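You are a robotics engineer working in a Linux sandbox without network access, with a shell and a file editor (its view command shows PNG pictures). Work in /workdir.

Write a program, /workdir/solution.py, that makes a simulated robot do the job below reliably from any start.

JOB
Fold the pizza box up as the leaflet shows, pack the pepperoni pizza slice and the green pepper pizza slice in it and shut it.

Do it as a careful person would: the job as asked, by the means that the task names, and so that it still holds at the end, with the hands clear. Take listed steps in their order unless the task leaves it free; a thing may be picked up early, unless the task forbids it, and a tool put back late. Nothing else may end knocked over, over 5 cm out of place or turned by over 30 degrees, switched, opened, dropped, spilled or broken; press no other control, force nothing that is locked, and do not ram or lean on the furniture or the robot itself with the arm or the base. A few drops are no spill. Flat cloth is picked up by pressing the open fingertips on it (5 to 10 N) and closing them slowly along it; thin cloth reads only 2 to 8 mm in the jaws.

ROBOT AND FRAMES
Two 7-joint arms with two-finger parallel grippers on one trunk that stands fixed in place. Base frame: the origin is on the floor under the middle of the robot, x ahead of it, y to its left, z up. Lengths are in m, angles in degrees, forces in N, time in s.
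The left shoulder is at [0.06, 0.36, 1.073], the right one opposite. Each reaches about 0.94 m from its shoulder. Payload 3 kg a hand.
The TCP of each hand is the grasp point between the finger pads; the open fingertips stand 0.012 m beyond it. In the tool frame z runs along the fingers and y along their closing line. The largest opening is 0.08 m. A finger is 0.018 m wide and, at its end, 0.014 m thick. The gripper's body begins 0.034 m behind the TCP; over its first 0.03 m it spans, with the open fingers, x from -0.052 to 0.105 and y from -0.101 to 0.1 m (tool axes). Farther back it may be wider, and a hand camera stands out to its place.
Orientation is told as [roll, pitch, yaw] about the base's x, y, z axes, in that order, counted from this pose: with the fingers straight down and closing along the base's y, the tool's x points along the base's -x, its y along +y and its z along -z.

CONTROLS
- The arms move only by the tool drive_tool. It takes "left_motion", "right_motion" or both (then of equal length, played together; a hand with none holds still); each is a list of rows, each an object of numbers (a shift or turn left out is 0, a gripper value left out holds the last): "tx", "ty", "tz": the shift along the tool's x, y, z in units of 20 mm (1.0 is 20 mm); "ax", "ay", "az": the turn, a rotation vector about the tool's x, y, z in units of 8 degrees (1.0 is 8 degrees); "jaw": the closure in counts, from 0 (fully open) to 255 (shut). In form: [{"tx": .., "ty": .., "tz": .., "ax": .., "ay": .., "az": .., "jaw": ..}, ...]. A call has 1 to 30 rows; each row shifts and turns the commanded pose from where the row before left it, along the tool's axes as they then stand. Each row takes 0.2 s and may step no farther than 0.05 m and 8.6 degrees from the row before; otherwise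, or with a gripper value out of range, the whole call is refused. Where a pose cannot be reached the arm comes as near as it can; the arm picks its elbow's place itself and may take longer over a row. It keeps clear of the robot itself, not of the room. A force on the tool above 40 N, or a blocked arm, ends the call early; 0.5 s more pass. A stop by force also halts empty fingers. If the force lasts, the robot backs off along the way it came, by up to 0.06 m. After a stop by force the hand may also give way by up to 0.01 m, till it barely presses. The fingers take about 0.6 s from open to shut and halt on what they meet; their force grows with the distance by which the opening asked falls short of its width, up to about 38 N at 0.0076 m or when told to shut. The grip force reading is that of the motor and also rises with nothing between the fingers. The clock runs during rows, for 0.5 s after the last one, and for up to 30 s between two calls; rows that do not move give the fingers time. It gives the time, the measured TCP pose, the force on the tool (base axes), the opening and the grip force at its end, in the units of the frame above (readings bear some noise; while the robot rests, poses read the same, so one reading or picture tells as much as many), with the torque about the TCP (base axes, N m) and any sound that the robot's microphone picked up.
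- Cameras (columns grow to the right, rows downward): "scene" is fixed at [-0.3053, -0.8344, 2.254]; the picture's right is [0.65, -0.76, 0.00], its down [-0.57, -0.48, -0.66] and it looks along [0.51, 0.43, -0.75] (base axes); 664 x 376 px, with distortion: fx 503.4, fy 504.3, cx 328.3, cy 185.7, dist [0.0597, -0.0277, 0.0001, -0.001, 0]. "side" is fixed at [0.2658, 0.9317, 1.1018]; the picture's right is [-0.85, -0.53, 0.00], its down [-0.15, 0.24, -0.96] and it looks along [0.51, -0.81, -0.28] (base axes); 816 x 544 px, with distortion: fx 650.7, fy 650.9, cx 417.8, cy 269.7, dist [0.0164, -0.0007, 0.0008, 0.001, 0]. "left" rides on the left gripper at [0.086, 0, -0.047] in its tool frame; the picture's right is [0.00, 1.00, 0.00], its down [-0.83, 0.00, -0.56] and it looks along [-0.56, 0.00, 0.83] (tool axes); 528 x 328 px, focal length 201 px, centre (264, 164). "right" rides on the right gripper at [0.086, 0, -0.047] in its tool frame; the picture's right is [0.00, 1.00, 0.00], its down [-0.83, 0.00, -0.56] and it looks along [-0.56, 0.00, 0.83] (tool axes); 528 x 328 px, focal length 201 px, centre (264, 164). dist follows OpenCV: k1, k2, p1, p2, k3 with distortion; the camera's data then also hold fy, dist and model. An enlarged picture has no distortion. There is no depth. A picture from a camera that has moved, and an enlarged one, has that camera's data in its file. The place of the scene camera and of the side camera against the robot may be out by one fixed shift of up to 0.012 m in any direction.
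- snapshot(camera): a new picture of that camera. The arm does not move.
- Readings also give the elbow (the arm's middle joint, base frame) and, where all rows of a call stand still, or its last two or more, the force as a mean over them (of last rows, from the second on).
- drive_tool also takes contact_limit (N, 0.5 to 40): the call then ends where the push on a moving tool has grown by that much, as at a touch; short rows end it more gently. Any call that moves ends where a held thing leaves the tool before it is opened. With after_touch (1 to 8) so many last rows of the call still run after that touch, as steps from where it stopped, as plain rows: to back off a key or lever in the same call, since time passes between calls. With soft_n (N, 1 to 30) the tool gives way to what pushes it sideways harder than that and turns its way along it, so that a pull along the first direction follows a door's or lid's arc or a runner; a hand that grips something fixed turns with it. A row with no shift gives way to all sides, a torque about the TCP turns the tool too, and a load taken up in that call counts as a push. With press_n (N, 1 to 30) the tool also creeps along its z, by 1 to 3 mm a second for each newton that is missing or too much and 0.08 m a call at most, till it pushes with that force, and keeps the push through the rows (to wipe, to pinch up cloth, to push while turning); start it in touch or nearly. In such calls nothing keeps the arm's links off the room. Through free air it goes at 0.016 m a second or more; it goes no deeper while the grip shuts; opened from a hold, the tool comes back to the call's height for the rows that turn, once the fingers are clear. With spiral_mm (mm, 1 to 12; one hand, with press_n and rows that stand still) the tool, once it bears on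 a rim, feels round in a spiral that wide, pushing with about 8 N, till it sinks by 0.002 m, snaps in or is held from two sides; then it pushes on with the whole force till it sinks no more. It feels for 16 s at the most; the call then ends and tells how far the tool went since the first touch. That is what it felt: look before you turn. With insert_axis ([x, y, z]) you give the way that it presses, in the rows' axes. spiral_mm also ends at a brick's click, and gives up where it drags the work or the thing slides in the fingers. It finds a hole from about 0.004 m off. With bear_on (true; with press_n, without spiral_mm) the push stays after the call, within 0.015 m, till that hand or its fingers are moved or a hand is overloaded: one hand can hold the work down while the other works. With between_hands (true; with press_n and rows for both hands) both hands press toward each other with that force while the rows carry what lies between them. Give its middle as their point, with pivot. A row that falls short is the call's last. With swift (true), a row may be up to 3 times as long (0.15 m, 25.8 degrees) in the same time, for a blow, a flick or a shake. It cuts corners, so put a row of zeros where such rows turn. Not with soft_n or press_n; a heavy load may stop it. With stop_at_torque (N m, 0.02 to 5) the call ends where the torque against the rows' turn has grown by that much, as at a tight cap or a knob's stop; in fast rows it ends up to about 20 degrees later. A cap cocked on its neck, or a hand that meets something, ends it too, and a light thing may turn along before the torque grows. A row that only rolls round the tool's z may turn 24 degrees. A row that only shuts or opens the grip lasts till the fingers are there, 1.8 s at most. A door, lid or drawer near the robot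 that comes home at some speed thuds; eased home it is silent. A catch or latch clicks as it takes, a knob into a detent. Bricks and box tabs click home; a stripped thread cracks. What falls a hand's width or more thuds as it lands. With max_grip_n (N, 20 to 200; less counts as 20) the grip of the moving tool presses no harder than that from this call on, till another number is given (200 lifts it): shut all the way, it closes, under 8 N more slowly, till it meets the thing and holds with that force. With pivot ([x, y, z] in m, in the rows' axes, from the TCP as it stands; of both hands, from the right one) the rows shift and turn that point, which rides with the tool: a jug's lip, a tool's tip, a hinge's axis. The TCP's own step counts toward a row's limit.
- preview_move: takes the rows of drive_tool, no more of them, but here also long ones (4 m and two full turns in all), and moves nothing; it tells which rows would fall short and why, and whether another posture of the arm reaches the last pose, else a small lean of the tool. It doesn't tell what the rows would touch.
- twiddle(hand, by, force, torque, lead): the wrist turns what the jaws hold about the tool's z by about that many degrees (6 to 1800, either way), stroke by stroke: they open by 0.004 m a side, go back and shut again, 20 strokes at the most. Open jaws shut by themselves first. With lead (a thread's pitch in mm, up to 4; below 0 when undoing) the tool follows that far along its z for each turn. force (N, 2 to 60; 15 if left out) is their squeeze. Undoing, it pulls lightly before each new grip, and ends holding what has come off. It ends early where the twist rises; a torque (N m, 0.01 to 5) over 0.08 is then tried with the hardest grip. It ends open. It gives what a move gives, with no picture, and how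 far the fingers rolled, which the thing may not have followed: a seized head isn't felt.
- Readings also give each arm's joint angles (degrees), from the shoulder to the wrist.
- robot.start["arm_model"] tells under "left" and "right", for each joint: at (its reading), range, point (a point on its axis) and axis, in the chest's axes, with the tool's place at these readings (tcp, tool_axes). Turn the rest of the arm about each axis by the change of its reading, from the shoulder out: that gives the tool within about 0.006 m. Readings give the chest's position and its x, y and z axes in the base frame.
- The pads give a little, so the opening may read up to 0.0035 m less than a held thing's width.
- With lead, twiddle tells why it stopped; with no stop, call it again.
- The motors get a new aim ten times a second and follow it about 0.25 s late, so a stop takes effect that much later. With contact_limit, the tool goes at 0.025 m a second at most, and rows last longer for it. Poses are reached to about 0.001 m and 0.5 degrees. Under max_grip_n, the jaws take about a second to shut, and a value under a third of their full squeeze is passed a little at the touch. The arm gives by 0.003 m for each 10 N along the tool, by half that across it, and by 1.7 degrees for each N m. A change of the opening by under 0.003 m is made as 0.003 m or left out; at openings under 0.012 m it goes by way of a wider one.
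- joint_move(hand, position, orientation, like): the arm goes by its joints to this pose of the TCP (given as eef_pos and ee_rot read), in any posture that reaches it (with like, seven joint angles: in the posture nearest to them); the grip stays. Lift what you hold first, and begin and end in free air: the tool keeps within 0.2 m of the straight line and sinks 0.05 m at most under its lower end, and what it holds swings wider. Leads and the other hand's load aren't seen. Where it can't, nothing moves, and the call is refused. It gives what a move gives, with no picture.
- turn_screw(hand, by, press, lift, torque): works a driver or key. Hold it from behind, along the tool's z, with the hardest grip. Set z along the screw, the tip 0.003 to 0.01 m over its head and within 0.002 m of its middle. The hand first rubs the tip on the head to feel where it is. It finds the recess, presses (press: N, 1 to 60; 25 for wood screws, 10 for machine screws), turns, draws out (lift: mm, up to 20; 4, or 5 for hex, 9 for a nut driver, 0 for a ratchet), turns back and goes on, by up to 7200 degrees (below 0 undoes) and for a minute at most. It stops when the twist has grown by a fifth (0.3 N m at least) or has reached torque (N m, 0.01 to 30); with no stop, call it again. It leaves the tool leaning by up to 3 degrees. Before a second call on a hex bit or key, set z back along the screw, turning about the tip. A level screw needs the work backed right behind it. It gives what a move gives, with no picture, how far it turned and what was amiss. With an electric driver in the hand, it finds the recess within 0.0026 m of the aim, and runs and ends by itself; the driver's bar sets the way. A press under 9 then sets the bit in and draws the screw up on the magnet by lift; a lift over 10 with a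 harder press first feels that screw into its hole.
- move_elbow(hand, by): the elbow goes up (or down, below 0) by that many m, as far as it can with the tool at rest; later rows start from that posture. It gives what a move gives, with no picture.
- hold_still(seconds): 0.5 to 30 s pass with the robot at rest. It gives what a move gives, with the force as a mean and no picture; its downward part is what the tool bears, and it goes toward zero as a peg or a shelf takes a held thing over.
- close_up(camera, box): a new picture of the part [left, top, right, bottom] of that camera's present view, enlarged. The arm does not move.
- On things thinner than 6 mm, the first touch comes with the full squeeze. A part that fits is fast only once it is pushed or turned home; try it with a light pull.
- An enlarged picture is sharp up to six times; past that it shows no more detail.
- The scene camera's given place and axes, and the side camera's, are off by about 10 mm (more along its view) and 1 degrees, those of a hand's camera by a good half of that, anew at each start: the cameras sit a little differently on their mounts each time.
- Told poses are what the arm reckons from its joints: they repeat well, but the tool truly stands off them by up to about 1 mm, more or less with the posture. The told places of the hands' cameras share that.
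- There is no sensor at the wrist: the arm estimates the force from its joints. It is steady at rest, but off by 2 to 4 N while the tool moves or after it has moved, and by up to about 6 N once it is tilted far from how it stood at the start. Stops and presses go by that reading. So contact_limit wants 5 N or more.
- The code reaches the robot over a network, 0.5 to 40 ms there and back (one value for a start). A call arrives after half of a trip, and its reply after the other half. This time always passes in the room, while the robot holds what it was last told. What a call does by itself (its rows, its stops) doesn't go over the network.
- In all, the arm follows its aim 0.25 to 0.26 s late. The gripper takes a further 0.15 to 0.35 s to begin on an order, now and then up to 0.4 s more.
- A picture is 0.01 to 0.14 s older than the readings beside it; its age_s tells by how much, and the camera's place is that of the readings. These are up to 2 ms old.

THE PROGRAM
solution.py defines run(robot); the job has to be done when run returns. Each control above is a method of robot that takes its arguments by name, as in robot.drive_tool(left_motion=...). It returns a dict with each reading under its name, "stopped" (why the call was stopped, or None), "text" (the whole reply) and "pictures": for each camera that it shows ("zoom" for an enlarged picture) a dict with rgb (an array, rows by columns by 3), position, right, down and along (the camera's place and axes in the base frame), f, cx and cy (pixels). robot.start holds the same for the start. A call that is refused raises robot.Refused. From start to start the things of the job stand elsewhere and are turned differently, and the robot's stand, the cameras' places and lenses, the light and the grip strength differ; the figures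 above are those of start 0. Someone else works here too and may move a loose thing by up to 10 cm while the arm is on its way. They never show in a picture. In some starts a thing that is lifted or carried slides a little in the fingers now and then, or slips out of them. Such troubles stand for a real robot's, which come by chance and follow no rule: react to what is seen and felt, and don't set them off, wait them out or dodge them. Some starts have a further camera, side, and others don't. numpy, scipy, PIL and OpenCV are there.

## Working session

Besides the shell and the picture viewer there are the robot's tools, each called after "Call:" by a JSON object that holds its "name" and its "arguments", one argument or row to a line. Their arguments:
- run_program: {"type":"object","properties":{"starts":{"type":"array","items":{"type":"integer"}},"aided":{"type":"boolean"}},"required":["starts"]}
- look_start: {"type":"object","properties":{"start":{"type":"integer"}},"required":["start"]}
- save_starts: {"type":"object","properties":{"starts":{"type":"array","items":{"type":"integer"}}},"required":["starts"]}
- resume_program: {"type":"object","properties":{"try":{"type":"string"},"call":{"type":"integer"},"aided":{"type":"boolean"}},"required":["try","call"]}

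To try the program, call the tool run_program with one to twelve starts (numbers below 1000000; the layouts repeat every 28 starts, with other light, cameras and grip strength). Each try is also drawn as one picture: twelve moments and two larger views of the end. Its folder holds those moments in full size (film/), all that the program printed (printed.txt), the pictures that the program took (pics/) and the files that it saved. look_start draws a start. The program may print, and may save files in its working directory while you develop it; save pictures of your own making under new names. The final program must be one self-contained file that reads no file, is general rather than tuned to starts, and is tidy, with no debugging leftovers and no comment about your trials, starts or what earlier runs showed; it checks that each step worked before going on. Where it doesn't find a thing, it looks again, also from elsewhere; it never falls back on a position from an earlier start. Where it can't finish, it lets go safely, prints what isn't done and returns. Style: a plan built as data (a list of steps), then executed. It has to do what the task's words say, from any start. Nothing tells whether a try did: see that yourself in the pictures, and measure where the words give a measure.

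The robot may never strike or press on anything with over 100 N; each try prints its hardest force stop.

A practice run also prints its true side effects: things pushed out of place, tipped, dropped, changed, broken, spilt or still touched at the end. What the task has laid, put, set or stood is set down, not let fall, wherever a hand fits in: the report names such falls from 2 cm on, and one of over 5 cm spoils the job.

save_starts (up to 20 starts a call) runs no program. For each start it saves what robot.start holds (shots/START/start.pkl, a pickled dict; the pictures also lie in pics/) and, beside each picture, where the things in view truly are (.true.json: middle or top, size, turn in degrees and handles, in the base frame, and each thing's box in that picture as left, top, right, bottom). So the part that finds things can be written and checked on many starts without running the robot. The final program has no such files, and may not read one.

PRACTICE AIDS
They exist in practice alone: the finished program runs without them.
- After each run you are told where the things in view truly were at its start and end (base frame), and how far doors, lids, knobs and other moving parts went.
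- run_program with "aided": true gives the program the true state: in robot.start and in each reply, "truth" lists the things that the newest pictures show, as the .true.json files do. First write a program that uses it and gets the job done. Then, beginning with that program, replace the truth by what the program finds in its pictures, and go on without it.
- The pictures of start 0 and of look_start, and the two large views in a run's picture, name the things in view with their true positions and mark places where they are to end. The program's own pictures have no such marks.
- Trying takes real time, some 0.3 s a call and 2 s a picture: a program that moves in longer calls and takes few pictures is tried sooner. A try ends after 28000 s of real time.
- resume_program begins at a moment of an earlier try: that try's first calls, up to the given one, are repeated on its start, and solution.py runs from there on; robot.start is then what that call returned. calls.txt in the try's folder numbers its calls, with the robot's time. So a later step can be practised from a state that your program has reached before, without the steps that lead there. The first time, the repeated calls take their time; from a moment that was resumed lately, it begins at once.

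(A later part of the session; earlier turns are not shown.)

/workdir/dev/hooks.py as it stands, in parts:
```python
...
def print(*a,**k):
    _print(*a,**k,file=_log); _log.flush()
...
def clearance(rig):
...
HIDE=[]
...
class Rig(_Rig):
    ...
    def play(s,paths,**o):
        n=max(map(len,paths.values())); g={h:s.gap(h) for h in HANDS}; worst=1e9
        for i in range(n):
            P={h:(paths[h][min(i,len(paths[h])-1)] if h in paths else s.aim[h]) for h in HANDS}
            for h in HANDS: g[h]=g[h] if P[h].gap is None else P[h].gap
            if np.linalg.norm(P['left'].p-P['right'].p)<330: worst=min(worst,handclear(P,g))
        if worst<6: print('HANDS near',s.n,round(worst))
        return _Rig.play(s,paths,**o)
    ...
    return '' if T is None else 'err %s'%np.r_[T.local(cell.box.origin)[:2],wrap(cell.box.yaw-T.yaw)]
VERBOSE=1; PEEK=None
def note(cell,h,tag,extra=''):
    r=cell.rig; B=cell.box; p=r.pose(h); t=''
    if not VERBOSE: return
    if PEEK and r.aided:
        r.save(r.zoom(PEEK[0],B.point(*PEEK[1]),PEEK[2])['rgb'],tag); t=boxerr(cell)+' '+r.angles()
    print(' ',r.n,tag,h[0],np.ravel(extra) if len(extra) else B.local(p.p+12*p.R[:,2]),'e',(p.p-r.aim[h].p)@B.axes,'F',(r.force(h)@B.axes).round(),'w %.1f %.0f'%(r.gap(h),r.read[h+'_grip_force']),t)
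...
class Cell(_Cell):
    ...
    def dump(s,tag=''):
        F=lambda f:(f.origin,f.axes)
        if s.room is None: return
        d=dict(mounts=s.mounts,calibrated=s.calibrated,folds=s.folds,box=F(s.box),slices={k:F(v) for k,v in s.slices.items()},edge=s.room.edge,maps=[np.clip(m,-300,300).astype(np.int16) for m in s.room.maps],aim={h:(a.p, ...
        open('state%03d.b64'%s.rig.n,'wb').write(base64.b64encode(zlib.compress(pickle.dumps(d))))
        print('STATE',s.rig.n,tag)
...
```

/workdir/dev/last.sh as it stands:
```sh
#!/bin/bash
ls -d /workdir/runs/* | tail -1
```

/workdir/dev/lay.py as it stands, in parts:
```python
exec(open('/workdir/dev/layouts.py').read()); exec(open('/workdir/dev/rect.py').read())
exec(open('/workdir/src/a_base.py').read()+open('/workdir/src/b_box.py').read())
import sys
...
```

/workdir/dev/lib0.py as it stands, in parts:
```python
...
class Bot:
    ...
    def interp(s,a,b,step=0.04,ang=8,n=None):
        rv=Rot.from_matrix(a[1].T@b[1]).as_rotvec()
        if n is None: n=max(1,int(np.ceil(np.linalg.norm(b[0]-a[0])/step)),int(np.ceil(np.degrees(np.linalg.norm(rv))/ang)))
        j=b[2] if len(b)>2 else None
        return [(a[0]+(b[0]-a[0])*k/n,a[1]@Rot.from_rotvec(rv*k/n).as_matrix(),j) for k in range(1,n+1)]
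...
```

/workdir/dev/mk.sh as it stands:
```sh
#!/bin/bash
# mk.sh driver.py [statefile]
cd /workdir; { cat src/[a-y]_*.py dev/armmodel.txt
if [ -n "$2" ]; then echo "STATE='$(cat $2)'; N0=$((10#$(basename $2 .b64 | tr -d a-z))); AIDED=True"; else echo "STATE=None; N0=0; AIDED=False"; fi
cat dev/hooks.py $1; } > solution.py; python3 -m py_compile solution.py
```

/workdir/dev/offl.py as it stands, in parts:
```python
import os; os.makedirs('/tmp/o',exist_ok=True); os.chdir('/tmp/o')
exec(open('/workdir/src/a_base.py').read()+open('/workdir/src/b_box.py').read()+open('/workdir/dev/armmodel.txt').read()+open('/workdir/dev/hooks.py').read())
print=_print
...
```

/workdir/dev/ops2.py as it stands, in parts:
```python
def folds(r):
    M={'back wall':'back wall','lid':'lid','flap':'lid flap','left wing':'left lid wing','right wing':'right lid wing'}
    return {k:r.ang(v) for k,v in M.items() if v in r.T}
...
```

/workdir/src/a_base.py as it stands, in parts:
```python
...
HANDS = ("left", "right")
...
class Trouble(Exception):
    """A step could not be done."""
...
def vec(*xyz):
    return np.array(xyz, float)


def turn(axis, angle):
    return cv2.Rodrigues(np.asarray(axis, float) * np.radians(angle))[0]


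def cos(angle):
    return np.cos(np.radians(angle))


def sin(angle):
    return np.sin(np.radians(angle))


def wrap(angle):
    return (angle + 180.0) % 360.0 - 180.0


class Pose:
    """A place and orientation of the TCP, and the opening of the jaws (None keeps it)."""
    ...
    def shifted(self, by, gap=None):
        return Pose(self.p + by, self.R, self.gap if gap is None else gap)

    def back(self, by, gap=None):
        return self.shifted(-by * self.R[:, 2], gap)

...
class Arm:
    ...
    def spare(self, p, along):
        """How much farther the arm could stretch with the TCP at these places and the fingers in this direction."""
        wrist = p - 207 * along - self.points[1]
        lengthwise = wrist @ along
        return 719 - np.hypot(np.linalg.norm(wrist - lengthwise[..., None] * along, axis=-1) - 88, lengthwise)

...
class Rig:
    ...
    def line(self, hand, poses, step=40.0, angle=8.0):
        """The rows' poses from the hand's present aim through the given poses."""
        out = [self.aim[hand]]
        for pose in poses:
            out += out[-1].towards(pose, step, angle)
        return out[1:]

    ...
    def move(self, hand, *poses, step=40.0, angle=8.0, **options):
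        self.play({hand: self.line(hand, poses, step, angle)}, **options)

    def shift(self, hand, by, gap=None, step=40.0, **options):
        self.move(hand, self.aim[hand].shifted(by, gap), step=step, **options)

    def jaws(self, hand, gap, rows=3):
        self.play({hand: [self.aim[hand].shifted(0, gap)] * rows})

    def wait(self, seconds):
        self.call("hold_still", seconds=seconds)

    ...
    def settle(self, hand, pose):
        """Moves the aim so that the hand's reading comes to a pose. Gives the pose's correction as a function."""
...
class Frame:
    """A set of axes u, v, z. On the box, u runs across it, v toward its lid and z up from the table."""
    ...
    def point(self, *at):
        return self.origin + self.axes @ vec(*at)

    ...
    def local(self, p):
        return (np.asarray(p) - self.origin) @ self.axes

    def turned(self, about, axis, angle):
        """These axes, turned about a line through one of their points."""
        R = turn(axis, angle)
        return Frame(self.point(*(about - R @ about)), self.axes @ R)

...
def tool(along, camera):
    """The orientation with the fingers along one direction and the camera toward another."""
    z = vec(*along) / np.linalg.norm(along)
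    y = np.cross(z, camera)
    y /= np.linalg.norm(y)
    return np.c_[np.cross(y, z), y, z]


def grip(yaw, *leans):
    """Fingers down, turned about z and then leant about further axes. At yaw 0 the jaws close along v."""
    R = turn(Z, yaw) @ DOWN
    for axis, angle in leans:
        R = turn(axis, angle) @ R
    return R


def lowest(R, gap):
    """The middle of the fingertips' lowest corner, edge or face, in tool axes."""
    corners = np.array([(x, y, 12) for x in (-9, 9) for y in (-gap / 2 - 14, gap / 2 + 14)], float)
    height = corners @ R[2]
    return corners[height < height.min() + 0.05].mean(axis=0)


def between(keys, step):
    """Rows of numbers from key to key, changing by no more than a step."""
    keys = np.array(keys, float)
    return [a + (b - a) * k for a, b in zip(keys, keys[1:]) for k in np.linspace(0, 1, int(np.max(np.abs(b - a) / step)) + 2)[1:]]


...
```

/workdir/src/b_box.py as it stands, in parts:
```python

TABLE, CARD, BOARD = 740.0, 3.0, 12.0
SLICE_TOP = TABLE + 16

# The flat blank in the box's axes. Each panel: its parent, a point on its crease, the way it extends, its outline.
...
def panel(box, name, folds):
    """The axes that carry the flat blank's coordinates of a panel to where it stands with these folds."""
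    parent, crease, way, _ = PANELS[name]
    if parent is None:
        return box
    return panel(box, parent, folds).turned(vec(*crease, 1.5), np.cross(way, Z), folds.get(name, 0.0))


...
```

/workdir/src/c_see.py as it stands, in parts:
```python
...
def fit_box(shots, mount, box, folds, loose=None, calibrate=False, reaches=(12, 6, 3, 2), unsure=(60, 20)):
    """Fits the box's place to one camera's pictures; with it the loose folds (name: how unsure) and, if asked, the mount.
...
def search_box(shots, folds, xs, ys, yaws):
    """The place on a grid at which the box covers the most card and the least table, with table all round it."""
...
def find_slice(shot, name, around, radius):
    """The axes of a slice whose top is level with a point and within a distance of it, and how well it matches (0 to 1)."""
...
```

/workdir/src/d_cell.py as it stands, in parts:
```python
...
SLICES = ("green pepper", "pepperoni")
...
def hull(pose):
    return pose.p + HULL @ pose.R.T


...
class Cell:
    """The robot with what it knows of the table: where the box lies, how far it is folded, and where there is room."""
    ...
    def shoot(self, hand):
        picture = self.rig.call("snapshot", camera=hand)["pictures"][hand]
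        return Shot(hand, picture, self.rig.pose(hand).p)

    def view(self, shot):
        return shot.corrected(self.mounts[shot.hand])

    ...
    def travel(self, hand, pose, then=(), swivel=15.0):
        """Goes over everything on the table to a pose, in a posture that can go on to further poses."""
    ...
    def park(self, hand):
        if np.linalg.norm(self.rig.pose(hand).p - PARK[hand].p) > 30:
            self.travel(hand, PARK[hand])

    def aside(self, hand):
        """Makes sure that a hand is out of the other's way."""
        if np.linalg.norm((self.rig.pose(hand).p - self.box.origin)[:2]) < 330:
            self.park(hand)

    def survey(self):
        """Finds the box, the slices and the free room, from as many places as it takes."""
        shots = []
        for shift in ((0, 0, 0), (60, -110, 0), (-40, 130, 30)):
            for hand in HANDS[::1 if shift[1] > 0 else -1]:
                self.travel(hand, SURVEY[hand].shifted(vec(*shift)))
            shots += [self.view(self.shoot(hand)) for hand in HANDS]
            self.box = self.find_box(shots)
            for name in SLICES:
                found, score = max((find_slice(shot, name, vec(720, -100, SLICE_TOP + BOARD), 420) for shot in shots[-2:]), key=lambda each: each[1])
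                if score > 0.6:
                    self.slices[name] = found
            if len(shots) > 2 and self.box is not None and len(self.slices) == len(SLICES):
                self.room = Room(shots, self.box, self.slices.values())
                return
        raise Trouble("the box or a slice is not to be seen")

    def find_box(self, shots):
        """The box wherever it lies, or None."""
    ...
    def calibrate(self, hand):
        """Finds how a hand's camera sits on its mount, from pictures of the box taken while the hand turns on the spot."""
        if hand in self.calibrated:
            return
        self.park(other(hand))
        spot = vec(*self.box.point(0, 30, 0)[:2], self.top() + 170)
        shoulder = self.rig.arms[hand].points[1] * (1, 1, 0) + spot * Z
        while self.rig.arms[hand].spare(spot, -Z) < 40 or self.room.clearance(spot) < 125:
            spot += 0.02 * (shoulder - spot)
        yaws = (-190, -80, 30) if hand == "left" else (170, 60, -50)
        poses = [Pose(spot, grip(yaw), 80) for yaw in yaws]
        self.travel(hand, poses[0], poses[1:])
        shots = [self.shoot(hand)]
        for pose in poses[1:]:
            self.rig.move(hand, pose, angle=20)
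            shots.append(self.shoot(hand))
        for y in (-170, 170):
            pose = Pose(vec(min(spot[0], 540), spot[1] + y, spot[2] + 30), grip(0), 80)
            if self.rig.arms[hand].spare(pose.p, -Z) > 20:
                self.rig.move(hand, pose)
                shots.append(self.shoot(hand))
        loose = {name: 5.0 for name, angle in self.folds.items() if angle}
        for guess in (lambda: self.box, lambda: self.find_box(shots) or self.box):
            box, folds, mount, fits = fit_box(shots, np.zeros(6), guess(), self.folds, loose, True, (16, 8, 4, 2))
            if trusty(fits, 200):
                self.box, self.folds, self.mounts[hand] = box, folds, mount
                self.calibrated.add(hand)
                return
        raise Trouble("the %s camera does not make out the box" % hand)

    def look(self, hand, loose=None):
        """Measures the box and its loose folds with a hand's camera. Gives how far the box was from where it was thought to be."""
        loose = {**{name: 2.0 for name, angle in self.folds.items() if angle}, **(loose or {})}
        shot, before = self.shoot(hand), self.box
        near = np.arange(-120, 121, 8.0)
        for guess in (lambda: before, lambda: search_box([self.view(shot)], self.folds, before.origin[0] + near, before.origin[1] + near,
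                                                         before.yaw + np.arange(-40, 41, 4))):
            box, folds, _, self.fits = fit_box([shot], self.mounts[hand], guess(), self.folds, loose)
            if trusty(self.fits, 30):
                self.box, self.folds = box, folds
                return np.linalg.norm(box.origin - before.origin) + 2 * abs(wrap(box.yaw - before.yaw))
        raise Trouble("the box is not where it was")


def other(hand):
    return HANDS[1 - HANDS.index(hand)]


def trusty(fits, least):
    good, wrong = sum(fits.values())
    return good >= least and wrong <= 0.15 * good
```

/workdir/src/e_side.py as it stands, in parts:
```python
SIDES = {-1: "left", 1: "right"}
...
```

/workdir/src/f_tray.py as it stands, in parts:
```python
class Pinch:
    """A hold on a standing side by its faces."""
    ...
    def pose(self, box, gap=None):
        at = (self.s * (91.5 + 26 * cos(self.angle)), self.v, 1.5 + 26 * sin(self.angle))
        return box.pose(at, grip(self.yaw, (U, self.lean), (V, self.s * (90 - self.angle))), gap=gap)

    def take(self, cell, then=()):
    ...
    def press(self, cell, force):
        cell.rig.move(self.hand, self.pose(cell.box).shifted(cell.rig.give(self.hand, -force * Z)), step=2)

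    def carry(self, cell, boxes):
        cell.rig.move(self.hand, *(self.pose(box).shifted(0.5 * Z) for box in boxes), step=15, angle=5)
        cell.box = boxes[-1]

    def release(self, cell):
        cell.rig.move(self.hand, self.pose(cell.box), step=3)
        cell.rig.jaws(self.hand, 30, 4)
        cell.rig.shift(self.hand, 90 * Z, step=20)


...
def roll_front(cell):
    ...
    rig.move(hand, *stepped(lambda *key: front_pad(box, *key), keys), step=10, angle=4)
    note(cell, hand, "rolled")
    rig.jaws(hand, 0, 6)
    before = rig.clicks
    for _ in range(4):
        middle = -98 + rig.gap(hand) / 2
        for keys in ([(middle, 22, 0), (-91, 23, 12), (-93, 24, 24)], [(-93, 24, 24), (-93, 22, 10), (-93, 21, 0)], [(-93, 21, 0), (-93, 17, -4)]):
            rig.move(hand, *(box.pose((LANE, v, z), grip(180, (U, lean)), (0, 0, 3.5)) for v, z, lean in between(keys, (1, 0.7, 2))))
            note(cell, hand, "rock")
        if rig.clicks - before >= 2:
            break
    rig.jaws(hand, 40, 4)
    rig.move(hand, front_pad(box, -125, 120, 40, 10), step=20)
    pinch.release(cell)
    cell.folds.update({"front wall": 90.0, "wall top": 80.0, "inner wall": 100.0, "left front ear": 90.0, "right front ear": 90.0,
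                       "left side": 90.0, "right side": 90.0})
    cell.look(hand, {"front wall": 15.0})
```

```bash
cd /workdir; cat > src/g_lid.py <<'EOF'


NEAR_PINCH, FAR_PINCH = Pinch("right", -1, -40, 90, 20), Pinch("left", 1, -20, 90, 0)
RAISED = {"back wall": 34.0, "lid": 4.0}
UNSURE_LID = {"back wall": 12.0, "lid": 4.0}


def lid_edge(box, angle, out=0.0):
    """The backs of the leaning fingers under the flap's edge, with the whole lid swung up by an angle."""
    low, lean = np.interp(angle, (10, 50, 90), (26, 24, 18)), np.interp(angle, (20, 60, 90), (30, 18, 5))
    at = (0, 96.5 + 270.5 * cos(angle) + 1.5 * sin(angle) - low * sin(lean) / cos(lean) + out, 1.5 + 270.5 * sin(angle) - low)
    return box.pose(at, grip(-90, (U, -lean)), (-9, 0, 12), 50)


def raise_lid(cell):
    """Tips the tray so that the other hand gets under the lid, which then swings the back wall up and lets it spring back."""
    rig, pinch, hand = cell.rig, NEAR_PINCH, "left"
    cell.aside(hand)
    pinch.take(cell)
    box, start = cell.box, max(cell.folds.get("back wall", 0.0) + cell.folds.get("lid", 0.0) - 5, 9)
    cell.travel(hand, lid_edge(box, start, 40).shifted(60 * Z), [lid_edge(box, 94)])
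    tips = [pinch.pose(box.turned(vec(0, -98, 0), U, angle)) for angle in range(0, 13, 2)]
    rig.play({pinch.hand: tips})
    rig.move(hand, lid_edge(box, start, 30), lid_edge(box, start), step=10)
    rig.play({pinch.hand: tips[::-1]})
    pinch.press(cell, 8)
    rig.move(hand, *(lid_edge(box, angle) for angle in np.arange(start + 1, 96, 3)))
    rig.wait(8)
    note(cell, hand, "up")
    rig.move(hand, *(lid_edge(box, angle) for angle in range(90, 34, -5)), lid_edge(box, 40, 40).shifted(40 * Z))
    cell.folds.update(RAISED)
    pinch.release(cell)
    cell.look(pinch.hand, UNSURE_LID)


# The lid's rims: where the jaws take each, how they point, and how far it is bent to stay half folded.
RIM_GRIPS = {"flap": ((5, 349), tool(-(cos(20) * V + sin(20) * U), U), 113.0),
             "right wing": ((102, 282), tool(-(cos(70) * V + sin(70) * U), V), 100.0),
             "left wing": ((-102, 282), tool(-(cos(70) * V - sin(70) * U), V), 100.0)}


def rim_pose(box, folds, name, angle, gap=None):
    at, R, _ = RIM_GRIPS[name]
    return panel(box, name, {**folds, name: angle}).pose((*at, 1.5), R, gap=gap)


def bend_rim(cell, name, pinch):
    """One hand holds the tray while the other takes a wing or the flap by its faces and bends it past square."""
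    rig, hand, over, start = cell.rig, other(pinch.hand), RIM_GRIPS[name][2], cell.folds.get(name, 0.0)
    cell.aside(hand)
    pinch.take(cell)
    pinch.press(cell, 8)

    def at(angle, gap=None):
        return rim_pose(cell.box, cell.folds, name, angle, gap)

    cell.travel(hand, at(start, 70).back(60), [at(over / 2), at(over)])
    rig.move(hand, at(start), step=15)
    rig.jaws(hand, 0, 7)
    note(cell, hand, "pinch")
    if not 0.8 < rig.gap(hand) < 6:
        raise Trouble("the jaws missed the %s" % name)
    rig.move(hand, *(at(angle) for angle in np.linspace(start, over, 20)))
    rig.wait(8)
    note(cell, hand, "over")
    rig.move(hand, *(at(angle) for angle in np.linspace(over, 0.58 * over, 7)))
    rig.jaws(hand, 30, 4)
    rig.move(hand, rig.aim[hand].back(60), step=20)
    cell.folds[name] = 0.58 * over
    cell.park(hand)
    pinch.release(cell)
    cell.look(pinch.hand, {**UNSURE_LID, name: 15.0})


def swung(angle):
    """The folds of the back wall and lid when the lid has been swung up by an angle in all."""
    wall = np.interp(angle, (0, 97, 115, 125), (0, 84, 89, 90))
    return {"back wall": wall, "lid": angle - wall}


def cradle(box, s, angle, rest):
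    """The shut fingers against a wing's outer face, pressing it the squarer the farther the lid has swung."""
    share = np.interp(angle, (80, 112), (0, 1))
    wing, R = rest + (93 - rest) * share, turn(V, -97 * s) @ turn(U, 15) @ tool(Z, -s * U)
    normal = vec(s * sin(wing), 0, -cos(wing))
    spot = min((vec(x, y, 12) for x in (-9, 9) for y in (-14, 14)), key=lambda corner: R @ corner @ normal)
    at = vec(s * (87 + 24 * cos(wing) - 1.5 * min(1, 3 * share)), 283, 1.5 + 24 * sin(wing)) + 1.5 * normal
    return panel(box, "lid", swung(angle)).pose(at, R, spot, 0)


def tuck_wings(cell, end=152.0):
    """Both hands swing the lid over by its wings and squeeze these so that they go down inside the side walls."""
    rig, signs = cell.rig, {"left": 1, "right": -1}
    cell.inspect("left", UNSURE_LID)
    start = cell.folds["back wall"] + cell.folds["lid"] - 8

    def at(hand, angle):
        return cradle(cell.box, signs[hand], angle, cell.folds[SIDES[signs[hand]] + " wing"])

    for hand in HANDS:
        cell.travel(hand, at(hand, start).back(40), [at(hand, 90), at(hand, end)], 30)
    rig.play({hand: rig.line(hand, [at(hand, start)], 12) for hand in HANDS})
    for stop in (80, 112, 130, 140, 146, end):
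        if stop > start:
            rig.play({hand: [at(hand, angle) for angle in np.arange(stop, start, -2.5)[::-1]] for hand in HANDS})
            start = stop
            for hand in HANDS: note(cell, hand, stop)
    rig.wait(5)
    cell.folds.update(swung(end), **{"left wing": 88.0, "right wing": 88.0})
    rig.play({hand: rig.line(hand, [at(hand, end).back(15)], 5) for hand in HANDS})
    rig.play({hand: rig.line(hand, [at(hand, end).back(60).shifted(160 * Z)], 25) for hand in HANDS})
    cell.park("right")
    cell.inspect("left", {"back wall": 5.0, "lid": 12.0, "flap": 8.0})


def block_pose(box, out=0.0, z=30.0):
    """The fingertips behind the back wall, so that the box cannot slide back."""
    return box.pose((0, 98 + out, z), grip(-90, (U, -28)), (-9, 0, 12), 70)


def astride(box, lid, gap, beyond, lean):
    """One finger on the lid and the other before its flap, a distance beyond the flap's crease."""
    R = turn(U, lean) @ tool(Z, U)
    at = (0, 327.7 + beyond, gap * sin(lean))
    return panel(box, "lid", {"back wall": 90.0, "lid": lid}).pose(at, R, (0, np.sign(R[1, 1]) * gap / 2, 12), gap)


def shut_lid(cell):
    """Draws the flap in with one finger, while the other presses the lid down till the flap is behind the front wall."""
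    rig, hand, blocker = cell.rig, "left", "right"
    cell.inspect(hand, {"lid": 5.0})
    box, start = cell.box, min(cell.folds["back wall"] + cell.folds["lid"] - 94, 62)
    cell.aside(hand)
    cell.travel(blocker, block_pose(box, 35, 160))
    rig.move(blocker, block_pose(box, 35, 110), block_pose(box, 15))
    rig.move(blocker, block_pose(box, 0.5), step=5)
    keys = [(start, 80, 22, 20), (66, 80, 21, 20), (68, 50, -6.5, 20), (76, 50, -6.5, 20), (82, 50, -6.5, 20), (83, 60, 4, 12), (88, 60, 0, 0)]
    cell.travel(hand, astride(box, *keys[0]).shifted(110 * Z), [astride(box, *keys[-1])])
    rig.move(hand, astride(box, *keys[0]), step=15)
    for pair in zip(keys, keys[1:]):
        rig.move(hand, *(astride(box, *key) for key in between(pair, (1.5, 5, 5, 2))), step=4)
        note(cell, hand, pair[1])
    rig.wait(5)
    cell.folds.update({"back wall": 90.0, "lid": 90.0, "flap": 90.0})
    rig.shift(hand, 12 * Z, step=4)
    rig.shift(hand, 120 * Z)
    cell.park(hand)
    rig.move(blocker, block_pose(box, 20), block_pose(box, 35, 130), step=15)
    cell.park(blocker)
    cell.inspect(hand, {"back wall": 5.0, "lid": 12.0})
EOF
cat > src/h_pack.py <<'EOF'


PLACES = (47.0, -31.0)


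def slice_pose(where, yaw, up=0.0, along=0.0, lean=0.0, tilt=0.0, gap=None):
    """The jaws across a slice, their lowest corner a little above what it lies on."""
    R = grip(yaw, (U, lean), (V, tilt))
    drop = (R @ (vec(0, 0, 12) - lowest(R, 66)))[2]
    return where.pose((0, along, drop + up + (1.5 if tilt else 3.5) - SLICE), R, gap=gap)


def slice_place(box, v, up=0.0, gap=None):
    return box.pose((0, v, CARD + 4.2 + up), grip(0), gap=gap)


def sight_slice(cell, name, hand="right"):
    """Looks at a slice from nearby, and from farther off if it is not there any more."""
    rig, known = cell.rig, cell.slices[name].origin
    shoulder = rig.arms[hand].points[1]
    yaw = np.degrees(np.arctan2(*(known - shoulder)[1::-1]))
    for height, radius, swing in ((130, 130, 0), (260, 260, 0), (300, 450, 35)):
        R = grip(yaw + swing)
        eye = Pose(known + height * Z, R, 80)
        while rig.arms[hand].spare(eye.p, -Z) < 30 or cell.room.clearance(hull(eye)).min() < 15:
            eye = eye.shifted(10 * R[:, 0] + 2 * Z)
        cell.travel(hand, eye)
        shot = cell.view(cell.shoot(hand))
        found, score = max((find_slice(shot, name, vec(*known[:2], TABLE + SLICE + under), radius) for under in (BOARD, 0)), key=lambda each: each[1])
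        print("SLICE", name, found.origin, found.yaw, score, slicerr(cell, name, found))
        if score > 0.58:
            cell.slices[name] = found
            if height > 130 or np.linalg.norm(found.origin - known) > 50:
                return sight_slice(cell, name, hand)
            return found
    raise Trouble("the %s slice is not to be seen" % name)


def clasp(cell, hand, pose, then):
    """Comes down over a slice and closes gently, till the jaws just bear on it."""
    rig = cell.rig
    cell.travel(hand, pose.shifted(70 * Z, 76), [pose, *then])
    rig.move(hand, pose.shifted(25 * Z), pose, step=12)
    rig.settle(hand, pose)
    for gap in (64, 60, 56.5, 53):
        rig.jaws(hand, gap, 4)
        note(cell, hand, gap)


def pack_slice(cell, name, v, hand="right"):
    rig = cell.rig
    cell.aside(other(hand))
    cell.travel(hand, slice_place(cell.box, v - 30, 130, 80))
    cell.look(hand)
    where = sight_slice(cell, name)
    yaw = min((-90, 90), key=lambda each: abs(wrap(where.yaw + each - 40)))
    clasp(cell, hand, slice_pose(where, yaw), [slice_place(cell.box, v)])
    rig.move(hand, slice_pose(where, yaw, 25), step=5)
    note(cell, hand, "lifted")
    rig.move(hand, slice_pose(where, yaw, 62), step=12)
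    rig.move(hand, slice_place(cell.box, min(v, 10), 68), step=25, angle=6)
    note(cell, hand, "over")
    rig.move(hand, slice_place(cell.box, v, 45), slice_place(cell.box, v, 7), step=12)
    rig.move(hand, slice_place(cell.box, v), step=3)
    note(cell, hand, "down")
    rig.jaws(hand, 59, 4)
    rig.move(hand, slice_place(cell.box, v, 50), slice_place(cell.box, v - 30, 130, 80), step=20)
    shot = cell.view(cell.shoot(hand))
    found, score = find_slice(shot, name, cell.box.point(0, v, CARD + SLICE), 40)
    print("SLICE", name, cell.box.local(found.origin), found.yaw, score, slicerr(cell, name, found))
EOF
python3 - <<'EOF'
import re
s=open('/workdir/src/b_box.py').read()
s=s.replace("TABLE, CARD, BOARD = 740.0, 3.0, 12.0\nSLICE_TOP = TABLE + 16\n","TABLE, CARD, BOARD, SLICE = 740.0, 3.0, 12.0, 14.0\n")
open('/workdir/src/b_box.py','w').write(s)
s=open('/workdir/src/d_cell.py').read()
s=s.replace("SLICE_TOP + BOARD","TABLE + BOARD + SLICE")
s=s.replace("loose, True, (16, 8, 4, 2))","loose, True, (16, 8, 4, 2), unsure)")
s=s.replace("for guess in (lambda: self.box, lambda: self.find_box(shots) or self.box):","for guess, unsure in ((lambda: self.box, (2, 0.2) if self.calibrated else (60, 20)), (lambda: self.find_box(shots) or self.box, (60, 20))):")
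old=s[s.index("        for guess in (lambda: before,"):s.index("            if trusty(self.fits, 30)")]
new='''        for unsure in ((4, 1.5), (60, 20)):
            guess = before if unsure[0] < 10 else search_box([self.view(shot)], self.folds, before.origin[0] + near, before.origin[1] + near,
                                                             before.yaw + np.arange(-40, 41, 4))
            box, folds, _, self.fits = fit_box([shot], self.mounts[hand], guess, self.folds, loose, unsure=unsure)
'''
s=s.replace(old,new)
s=s.replace('''

def other(hand):''','''
    def inspect(self, hand, loose=None):
        """Looks at the box from above its side, where the lid's angle shows best."""
        s = 1 if hand == "left" else -1
        self.aside(other(hand))
        self.travel(hand, self.box.pose((s * 110, 40, 240), grip(90 + 90 * s), gap=80))
        return self.look(hand, loose)


def other(hand):''')
open('/workdir/src/d_cell.py','w').write(s)
s=open('/workdir/src/f_tray.py').read()
s=s.replace('''            note(cell, hand, "rock")
''','''            if rig.clicks - before >= 2:
                break
''')
open('/workdir/src/f_tray.py','w').write(s)
s=open('/workdir/dev/hooks.py').read()
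s=s.replace("VERBOSE=1;","""def slicerr(cell,name,f):
    t=cell.rig.T.get(name+' pizza slice')
    if not t or t['n']!=cell.rig.n: return ''
    T=Frame(1000*np.array(t['centre']),t['yaw']); return 'err %s'%np.r_[T.local(f.origin),wrap(f.yaw-T.yaw)]
VERBOSE=1;""")
open('/workdir/dev/hooks.py','w').write(s)
EOF
cat > dev/e33.py <<'EOF'
def mv(c,p,G):
    c.aside(other(p.hand)); p.take(c,[G]); B=c.box
    p.carry(c,[Frame(B.origin+(G.origin-B.origin)*k,B.yaw+(G.yaw-B.yaw)*k) for k in np.linspace(0,1,12)]); p.release(c); c.look(p.hand)
def run(robot):
    global PEEK
    c=Cell(robot); HIDE[:]=["ear","front wall","inner","top","side"]
    PEEK=('scene',(0,120,80),250)
    mv(c,NEAR_PINCH,Frame((620,150,740),20))
    raise_lid(c); c.dump('lid')
    bend_rim(c,'flap',NEAR_PINCH); c.dump('flap')
    mv(c,NEAR_PINCH,Frame((645,120,740),80))
    bend_rim(c,'right wing',NEAR_PINCH); c.dump('rw')
    bend_rim(c,'left wing',FAR_PINCH); c.dump('lw')
    for n,v in zip(SLICES,PLACES): pack_slice(c,n,v)
    c.dump('packed')
    tuck_wings(c); c.dump('tucked')
    shut_lid(c)
EOF
dev/mk.sh dev/e33.py runs/068_start1/state360.b64
```

```text
(no output)
```

Call:
{"name": "resume_program", "arguments": {
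  "try": "runs/068_start1",
  "call": 360,
  "aided": true
}}

```text
start 1: the program ran to its end; ended at 994 s after 252 calls; force stops 0; side effects: none; picture: runs/069_start1/film.png
truly, at the start (base frame, m): pizza box middle [0.642, 0.087, 0.741], turned -3.0 degrees; pepperoni pizza slice middle [0.618, -0.292, 0.761], turned -115.0 degrees; pizza box inside top [0.642, 0.088, 0.743], turned -3.0 degrees; green pepper pizza slice middle [0.759, -0.367, 0.761], turned -120.0 degrees; pizza box left back ear middle [0.532, 0.212, 0.741], turned to 0.0 degrees (shut 90.0, open 0.0); pizza box back wall middle [0.648, 0.207, 0.741], turned to -0.0 degrees (shut 90.0, open 0.0); pizza box left side middle [0.526, 0.092, 0.741], turned to 0.0 degrees (shut 90.0, open 0.0); pizza box left lid wing middle [0.548, 0.331, 0.741], turned to 0.0 degrees (shut 90.0, open 0.0); pizza box lid middle [0.653, 0.323, 0.741], turned to 0.0 degrees (shut 90.0, open 0.0); pizza box right back ear middle [0.763, 0.201, 0.741], turned to 0.0 degrees (shut 90.0, open 0.0); pizza box right side middle [0.757, 0.081, 0.741], turned to 0.0 degrees (shut 90.0, open 0.0); pizza box left front ear middle [0.521, -0.03, 0.741], turned to -0.0 degrees (shut 90.0, open 0.0); serving board middle [0.688, -0.329, 0.746], turned -118.0 degrees; pizza box front wall middle [0.636, -0.034, 0.741], turned to -0.0 degrees (shut 90.0, open 0.0); pizza box wall top middle [0.635, -0.061, 0.741], turned to -0.0 degrees (shut 90.0, open 0.0); pizza box right lid wing middle [0.759, 0.321, 0.741], turned to 0.0 degrees (shut 90.0, open 0.0)
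truly, at the end (base frame, m): pizza box middle [0.65, 0.116, 0.741], turned 81.0 degrees; pepperoni pizza slice middle [0.681, 0.112, 0.752], turned -10.0 degrees; pizza box inside top [0.648, 0.117, 0.743], turned 81.0 degrees; green pepper pizza slice middle [0.602, 0.126, 0.752], turned -9.0 degrees; pizza box right lid wing middle [0.662, 0.203, 0.775], turned to 87.5 degrees (shut 90.0, open 0.0); pizza box lid middle [0.643, 0.117, 0.794], turned to 89.4 degrees (shut 90.0, open 0.0); pizza box right side middle [0.665, 0.207, 0.766], turned to 88.9 degrees (shut 90.0, open 0.0); pizza box right back ear middle [0.568, 0.196, 0.766], turned to 89.4 degrees (shut 90.0, open 0.0); pizza box back wall middle [0.554, 0.132, 0.766], turned to 87.9 degrees (shut 90.0, open 0.0); pizza box wall top middle [0.742, 0.101, 0.79], turned to 79.7 degrees (shut 90.0, open 0.0); pizza box right front ear middle [0.752, 0.163, 0.766], turned to 89.6 degrees (shut 90.0, open 0.0); pizza box lid flap middle [0.734, 0.102, 0.778], turned to 89.7 degrees (shut 90.0, open 0.0); pizza box inner wall middle [0.738, 0.102, 0.767], turned to 99.3 degrees (shut 90.0, open 0.0); pizza box front wall middle [0.745, 0.1, 0.766], turned to 89.5 degrees (shut 90.0, open 0.0); pizza box left back ear middle [0.547, 0.068, 0.766], turned to 89.4 degrees (shut 90.0, open 0.0); pizza box left lid wing middle [0.633, 0.03, 0.775], turned to 87.5 degrees (shut 90.0, open 0.0)
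truly, parts that move: pizza box left back ear turns from 90 (shut) to 0 (open) degrees: 0 at the start, -0.9 to 143 on the way, 89.4 at the end; pizza box back wall turns from 90 (shut) to 0 (open) degrees: -0 at the start, -2.5 to 90.5 on the way, 87.9 at the end; pizza box left side turns from 90 (shut) to 0 (open) degrees: 0 at the start, 0 to 90.1 on the way, 88.9 at the end; pizza box left lid wing turns from 90 (shut) to 0 (open) degrees: 0 at the start, 0 to 98.9 on the way, 87.5 at the end; pizza box lid turns from 90 (shut) to 0 (open) degrees: 0 at the start, -1.4 to 89.4 on the way, 89.4 at the end; pizza box right back ear turns from 90 (shut) to 0 (open) degrees: 0 at the start, -11.4 to 144.6 on the way, 89.4 at the end; pizza box right side turns from 90 (shut) to 0 (open) degrees: 0 at the start, 0 to 140 on the way, 88.9 at the end; pizza box left front ear turns from 90 (shut) to 0 (open) degrees: -0 at the start, -0.9 to 149.4 on the way, 89.6 at the end
```

```bash
cd /workdir; d=$(dev/last.sh); echo $d; cat $d/log.txt | cut -c1-200
```

```text
/workdir/runs/069_start1
LOOK 364 r [637.  89.  -3.] moved 1.1 err [-1.8  1.6  0.5] [203   0]  | 
LOOK 371 r [619. 150.  20.] moved 1.3 err [-1.7  2.   0.4] [173   0]  | 
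LOOK 374 r [619. 150.  20.] moved 0.2 err [-1.5  2.   0.4] [171   0]  | 
  386 up l [  0.2  86.5 253.5] e [ 0.3 -0.   1. ] F [-2.  1. -0.] w 49.9 0 err [-1.   2.6  0.1] bwall=80 lid=18 flap=2
LOOK 391 r [618. 150.  20.] moved 1.6 err [-2.2  1.8  0.2] [149   6] bwall=34 lid=5 | lid=6
STATE 391 lid
LOOK 395 r [618. 150.  20.] moved 0.3 err [-2.   2.1  0.3] [143   4] bwall=34 lid=5 | lid=6
  404 pinch l [  4.6 295.6 158.1] e [-0.4  0.7  0.7] F [-2.  0. -1.] w 2.7 21 err [-1.1  1.4 -0.1] bwall=33 lid=6
  407 over l [  5.2 258.6 153.1] e [ 0.2 -0.9 -0.8] F [-2. -6. -1.] w 2.7 21 err [-1.2  0.7  0. ] bwall=32 lid=7 flap=112
LOOK 417 r [618. 151.  21.] moved 1.9 err [-1.   2.1  0.4] [157   6] bwall=34 flap=66 lid=5 | bwall=32 flap=66
STATE 417 flap
LOOK 421 r [617. 151.  21.] moved 1.0 err [-1.9  2.3  0.5] [152   6] bwall=34 flap=66 lid=5 | bwall=32 flap=66
LOOK 428 r [644. 121.  80.] moved 1.6 err [1.2 2.9 0.4] [145   6] bwall=34 flap=66 lid=6 | bwall=32 lid=6
LOOK 432 r [644. 121.  80.] moved 0.2 err [1.  2.8 0.4] [125   6] bwall=34 flap=66 lid=5 | bwall=32 lid=6
  440 pinch l [102.2 244.1 114. ] e [ 0.2  0.3 -0. ] F [-1.  2. -0.] w 2.7 22 err [0.5 2.7 0.2] bwall=33 lid=6 flap=66
  443 over l [ 85.1 233.9 125.3] e [ 0.7 -0.6 -0.3] F [-0. -0.  0.] w 2.7 21 err [0.8 2.7 0.2] bwall=31 lid=8 flap=66 Rwing=99
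LOOK 453 r [643. 120.  81.] moved 2.1 err [0.3 3.4 0.4] [142   5] bwall=30 flap=66 lid=5 Rwing=61 | bwall=31 lid=6
STATE 453 rw
LOOK 459 l [649. 118.  80.] moved 7.1 err [-0.2 -2.6 -0.2] [142   1] bwall=31 flap=66 lid=5 Rwing=62 | bwall=31 lid=6 Rwing=58
  467 pinch r [-102.3  250.2  106.2] e [-0.3  0.8 -0.1] F [ 1. -0.  1.] w 2.7 21 err [ 0.4 -2.7 -0. ] bwall=32 lid=4 flap=66
  470 over r [-85.5 240.  118.7] e [-1.1 -0.9  0.4] F [1. 3. 0.] w 2.7 21 err [-0.2 -2.2 -0.3] bwall=32 Lwing=99 lid=5 flap=66
LOOK 480 l [648. 118.  80.] moved 1.6 err [ 0.1 -1.1  0. ] [142   0] bwall=34 flap=66 Lwing=56 lid=4 Rwing=63 | bwall=32 lid=4 Rwing=57
STATE 480 lw
LOOK 486 r [644. 121.  81.] moved 5.2 err [2.1 2.7 0.5] [127   0] bwall=31 flap=66 Lwing=57 lid=5 Rwing=63 | bwall=32 Lwing=57 lid=4
SLICE green pepper [ 758.7 -366.   766. ] -120.00000000000001 0.7224255800247192 err [-0.7 -0.8  5.  -0. ]
  497 64 r [-461.7 -190.8   15. ] e [-0.1  0.5  0.1] F [ 1.  1. -1.] w 63.6 0 err [2.3 3.2 0.8] lid=4 flap=66 Rwing=57
  499 60 r [-461.6 -190.7   15. ] e [-0.   0.5  0.1] F [ 1.  1. -1.] w 59.7 0 err [2.3 3.2 0.8] lid=4 flap=66 Rwing=57
  501 56.5 r [-461.6 -190.7   15. ] e [-0.   0.5  0.1] F [ 1.  1. -1.] w 56.6 0 err [2.3 3.2 0.8] lid=4 flap=66 Rwing=57
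  503 53 r [-461.6 -190.7   15. ] e [-0.   0.5  0.1] F [ 1.  1. -1.] w 53.8 3 err [2.3 3.2 0.8] lid=4 flap=66 Rwing=57
  505 lifted r [-462.3 -191.5   40.9] e [-0.2 -0.   0.4] F [ 2.  1. -4.] w 53.8 3 err [2.3 3.2 0.8] lid=4 flap=66 Rwing=57
  508 over r [-0.2  9.3 75.9] e [-0.2 -0.7  0.7] F [ 1.  1. -1.] w 53.8 3 err [2.1 2.7 0.5] bwall=32 lid=4 Rwing=57
  511 down r [-0.4 46.8  6.9] e [-0.4 -0.2 -0.3] F [ 2.  1. -2.] w 53.8 3 err [2.1 2.7 0.5] bwall=32 lid=4 Rwing=57
SLICE green pepper [ 1.5 47.9 17. ] -9.000000000000034 0.7821240425109863 err [-2.   1.8  5.  -0. ]
LOOK 518 r [644. 120.  81.] moved 0.9 err [1.3 2.4 0.4] [121   1] bwall=31 flap=66 Lwing=57 lid=6 Rwing=62 | bwall=32 lid=4 Rwing=57
SLICE pepperoni [ 617.5 -290.8  766. ] -114.00000000000001 0.7696350812911987 err [-0.9 -1.   5.   1. ]
  529 64 r [-409.3  -39.7   15.3] e [0.2 0.1 0.5] F [ 1. -0. -0.] w 64.0 0 err [1.4 2.5 0.5] bwall=32 Lwing=57 lid=4 flap=66 Rwing=57
  531 60 r [-409.4  -39.7   15.3] e [0.1 0.  0.5] F [ 1. -0.  0.] w 60.1 0 err [1.4 2.5 0.5] bwall=32 Lwing=57 lid=4 flap=66 Rwing=57
  533 56.5 r [-409.3  -39.7   15.3] e [0.2 0.1 0.5] F [ 1. -0. -0.] w 56.9 0 err [1.4 2.5 0.5] bwall=32 Lwing=57 lid=4 flap=66 Rwing=57
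  535 53 r [-409.3  -39.7   15.3] e [0.2 0.1 0.5] F [ 1. -0. -0.] w 53.4 1 err [1.4 2.5 0.5] bwall=32 Lwing=57 lid=4 flap=66 Rwing=57
  537 lifted r [-410.1  -40.4   40.8] e [-0.3 -0.3  0.3] F [ 1. -0. -3.] w 53.8 1 err [1.4 2.5 0.5] bwall=32 Lwing=57 lid=4 flap=66 Rwing=57
  540 over r [ -0.1 -31.7  76. ] e [-0.1 -0.7  0.8] F [ 0. -2. -2.] w 53.8 2 err [1.3 2.4 0.4] bwall=32 lid=4 Rwing=57
  543 down r [ -0.6 -31.8   8.8] e [-0.7 -0.8  1.6] F [2. 0. 0.] w 53.4 1 err [1.3 2.4 0.4] bwall=32 lid=4 Rwing=57
SLICE pepperoni [  1. -32.  17.] -9.000000000000034 0.8240202069282532 err [-1.1  1.7  5.   1. ]
STATE 546 packed
LOOK 550 l [647. 118.  80.] moved 3.5 err [-0.3  0.   0.1] [177  25] bwall=33 flap=66 Lwing=57 lid=3 Rwing=60 | bwall=32 Lwing=57 lid=4 flap=66 Rwing=57
  557 80 l [105.5 123.5 171.1] e [ 0.5 -0.4 -0.4] F [-1.  2.  0.] w 0.0 16 err [ 0.6  0.3 -0.4] bwall=68 Lwing=58 lid=12 flap=66 Rwing=58
  558 80 r [-106.6  124.3  170.9] e [-0.5 -0.3 -0.4] F [ 3. -0. -0.] w 0.0 16 err [ 0.6  0.3 -0.4] bwall=68 Lwing=58 lid=12 flap=66 Rwing=58
  560 112 l [ 92.5  36.3 159.7] e [ 2.  -0.5  0.2] F [3. 1. 0.] w 0.0 16 err [-0.4  4.  -0.6] bwall=86 Lwing=89 lid=25 flap=66 Rwing=89
  561 112 r [-92.1  36.2 159.7] e [-1.7 -0.7  0.1] F [-0. -2.  1.] w 0.0 16 err [-0.4  4.  -0.6] bwall=86 Lwing=89 lid=25 flap=66 Rwing=89
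  563 130 l [ 92.7   4.7 134.6] e [ 2.3  0.3 -0.7] F [ 2. -0. -1.] w 0.0 16 err [-0.4  3.7 -0.5] Lwing=87 lid=42 flap=66 Rwing=89
  564 130 r [-92.7   4.3 134.5] e [-2.3 -0.  -0.8] F [ 2. -1.  2.] w 0.0 16 err [-0.4  3.7 -0.5] Lwing=87 lid=42 flap=66 Rwing=89
  566 140 l [ 92.8  -8.4 117.7] e [ 2.4  0.7 -0.2] F [ 1.  2. -1.] w 0.0 16 err [ 0.3  1.8 -0.6] Lwing=87 lid=50 flap=66 Rwing=90
  567 140 r [-92.9  -9.2 117.7] e [-2.5 -0.1 -0.2] F [-0. -2.  2.] w 0.0 16 err [ 0.3  1.8 -0.6] Lwing=87 lid=50 flap=66 Rwing=90
  569 146 l [ 92.7 -15.6 106.2] e [ 2.3  0.1 -0.3] F [1. 1. 2.] w 0.0 16 err [ 0.   1.1 -0.5] Lwing=87 lid=55 flap=66 Rwing=89
  570 146 r [-92.7 -15.8 106.3] e [-2.2 -0.2 -0.2] F [-0. -2.  2.] w 0.0 16 err [ 0.   1.1 -0.5] Lwing=87 lid=55 flap=66 Rwing=89
  572 152.0 l [ 92.3 -20.7  94.4] e [ 1.9  0.3 -0.2] F [1. 1. 0.] w 0.0 16 err [ 0.7  0.9 -0.6] Lwing=88 lid=61 flap=66 Rwing=89
  573 152.0 r [-93.1 -21.3  94.4] e [-2.7 -0.3 -0.1] F [ 2. -1.  2.] w 0.0 17 err [ 0.7  0.9 -0.6] Lwing=88 lid=61 flap=66 Rwing=89
LOOK 581 l [648. 118.  81.] moved 2.2 err [ 0.5 -0.2 -0.1] [230   0] bwall=92 flap=66 Lwing=87 lid=60 Rwing=87 | bwall=90 Lwing=87 lid=61 flap=66 Rwing=87
STATE 581 tucked
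LOOK 583 l [647. 118.  81.] moved 0.4 err [ 0.5  0.2 -0.1] [237   0] bwall=93 flap=66 Lwing=87 lid=59 Rwing=86 | bwall=90 Lwing=87 lid=61 flap=66 Rwing=87
  592 (66, 80, 21, 20) l [ -0.1 -60.  107.1] e [-0.1  0.4  0.9] F [-0. -0.  3.] w 80.0 0 err [0.7 1.3 0.3] bwall=90 Lwing=87 lid=64 flap=66 Rwing=87
  594 (68, 50, -6.5, 20) l [  0.2 -49.  102.2] e [ 0.2 -0.9  1.7] F [-0. -5.  3.] w 51.1 3 err [0.9 0.4 0.3] bwall=90 Lwing=87 lid=68 flap=107 Rwing=87
  596 (76, 50, -6.5, 20) l [  0.6 -54.5  82.5] e [ 0.6 -0.8  2.6] F [-0. -4.  4.] w 51.1 2 err [ 0.6 -0.  -0. ] bwall=89 Lwing=87 lid=76 flap=106 Rwing=87
  598 (82, 50, -6.5, 20) l [  0.6 -56.9  65.8] e [ 0.6 -0.9  1.7] F [-1. -5.  4.] w 50.7 2 err [ 0.6 -0.  -0. ] bwall=88 Lwing=87 lid=82 flap=106 Rwing=87
  600 (83, 60, 4, 12) l [ -0.  -60.   64.8] e [-0.1  0.6  0.6] F [-1.  1.  1.] w 60.5 0 err [1.  1.7 0. ] bwall=89 Lwing=87 lid=83 flap=93 Rwing=87
  602 (88, 60, 0, 0) l [ -0.1 -55.6  57.5] e [-0.1  0.8  1. ] F [-0. -0.  1.] w 60.5 0 err [1.3 1.8 0. ] bwall=88 Lwing=88 lid=89 flap=90 Rwing=88
LOOK 612 l [649. 118.  81.] moved 1.6 err [1.1 1.6 0.1] [281   0] bwall=91 flap=90 Lwing=87 lid=87 Rwing=86 | bwall=88 Lwing=88 lid=89 flap=90 Rwing=88
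```

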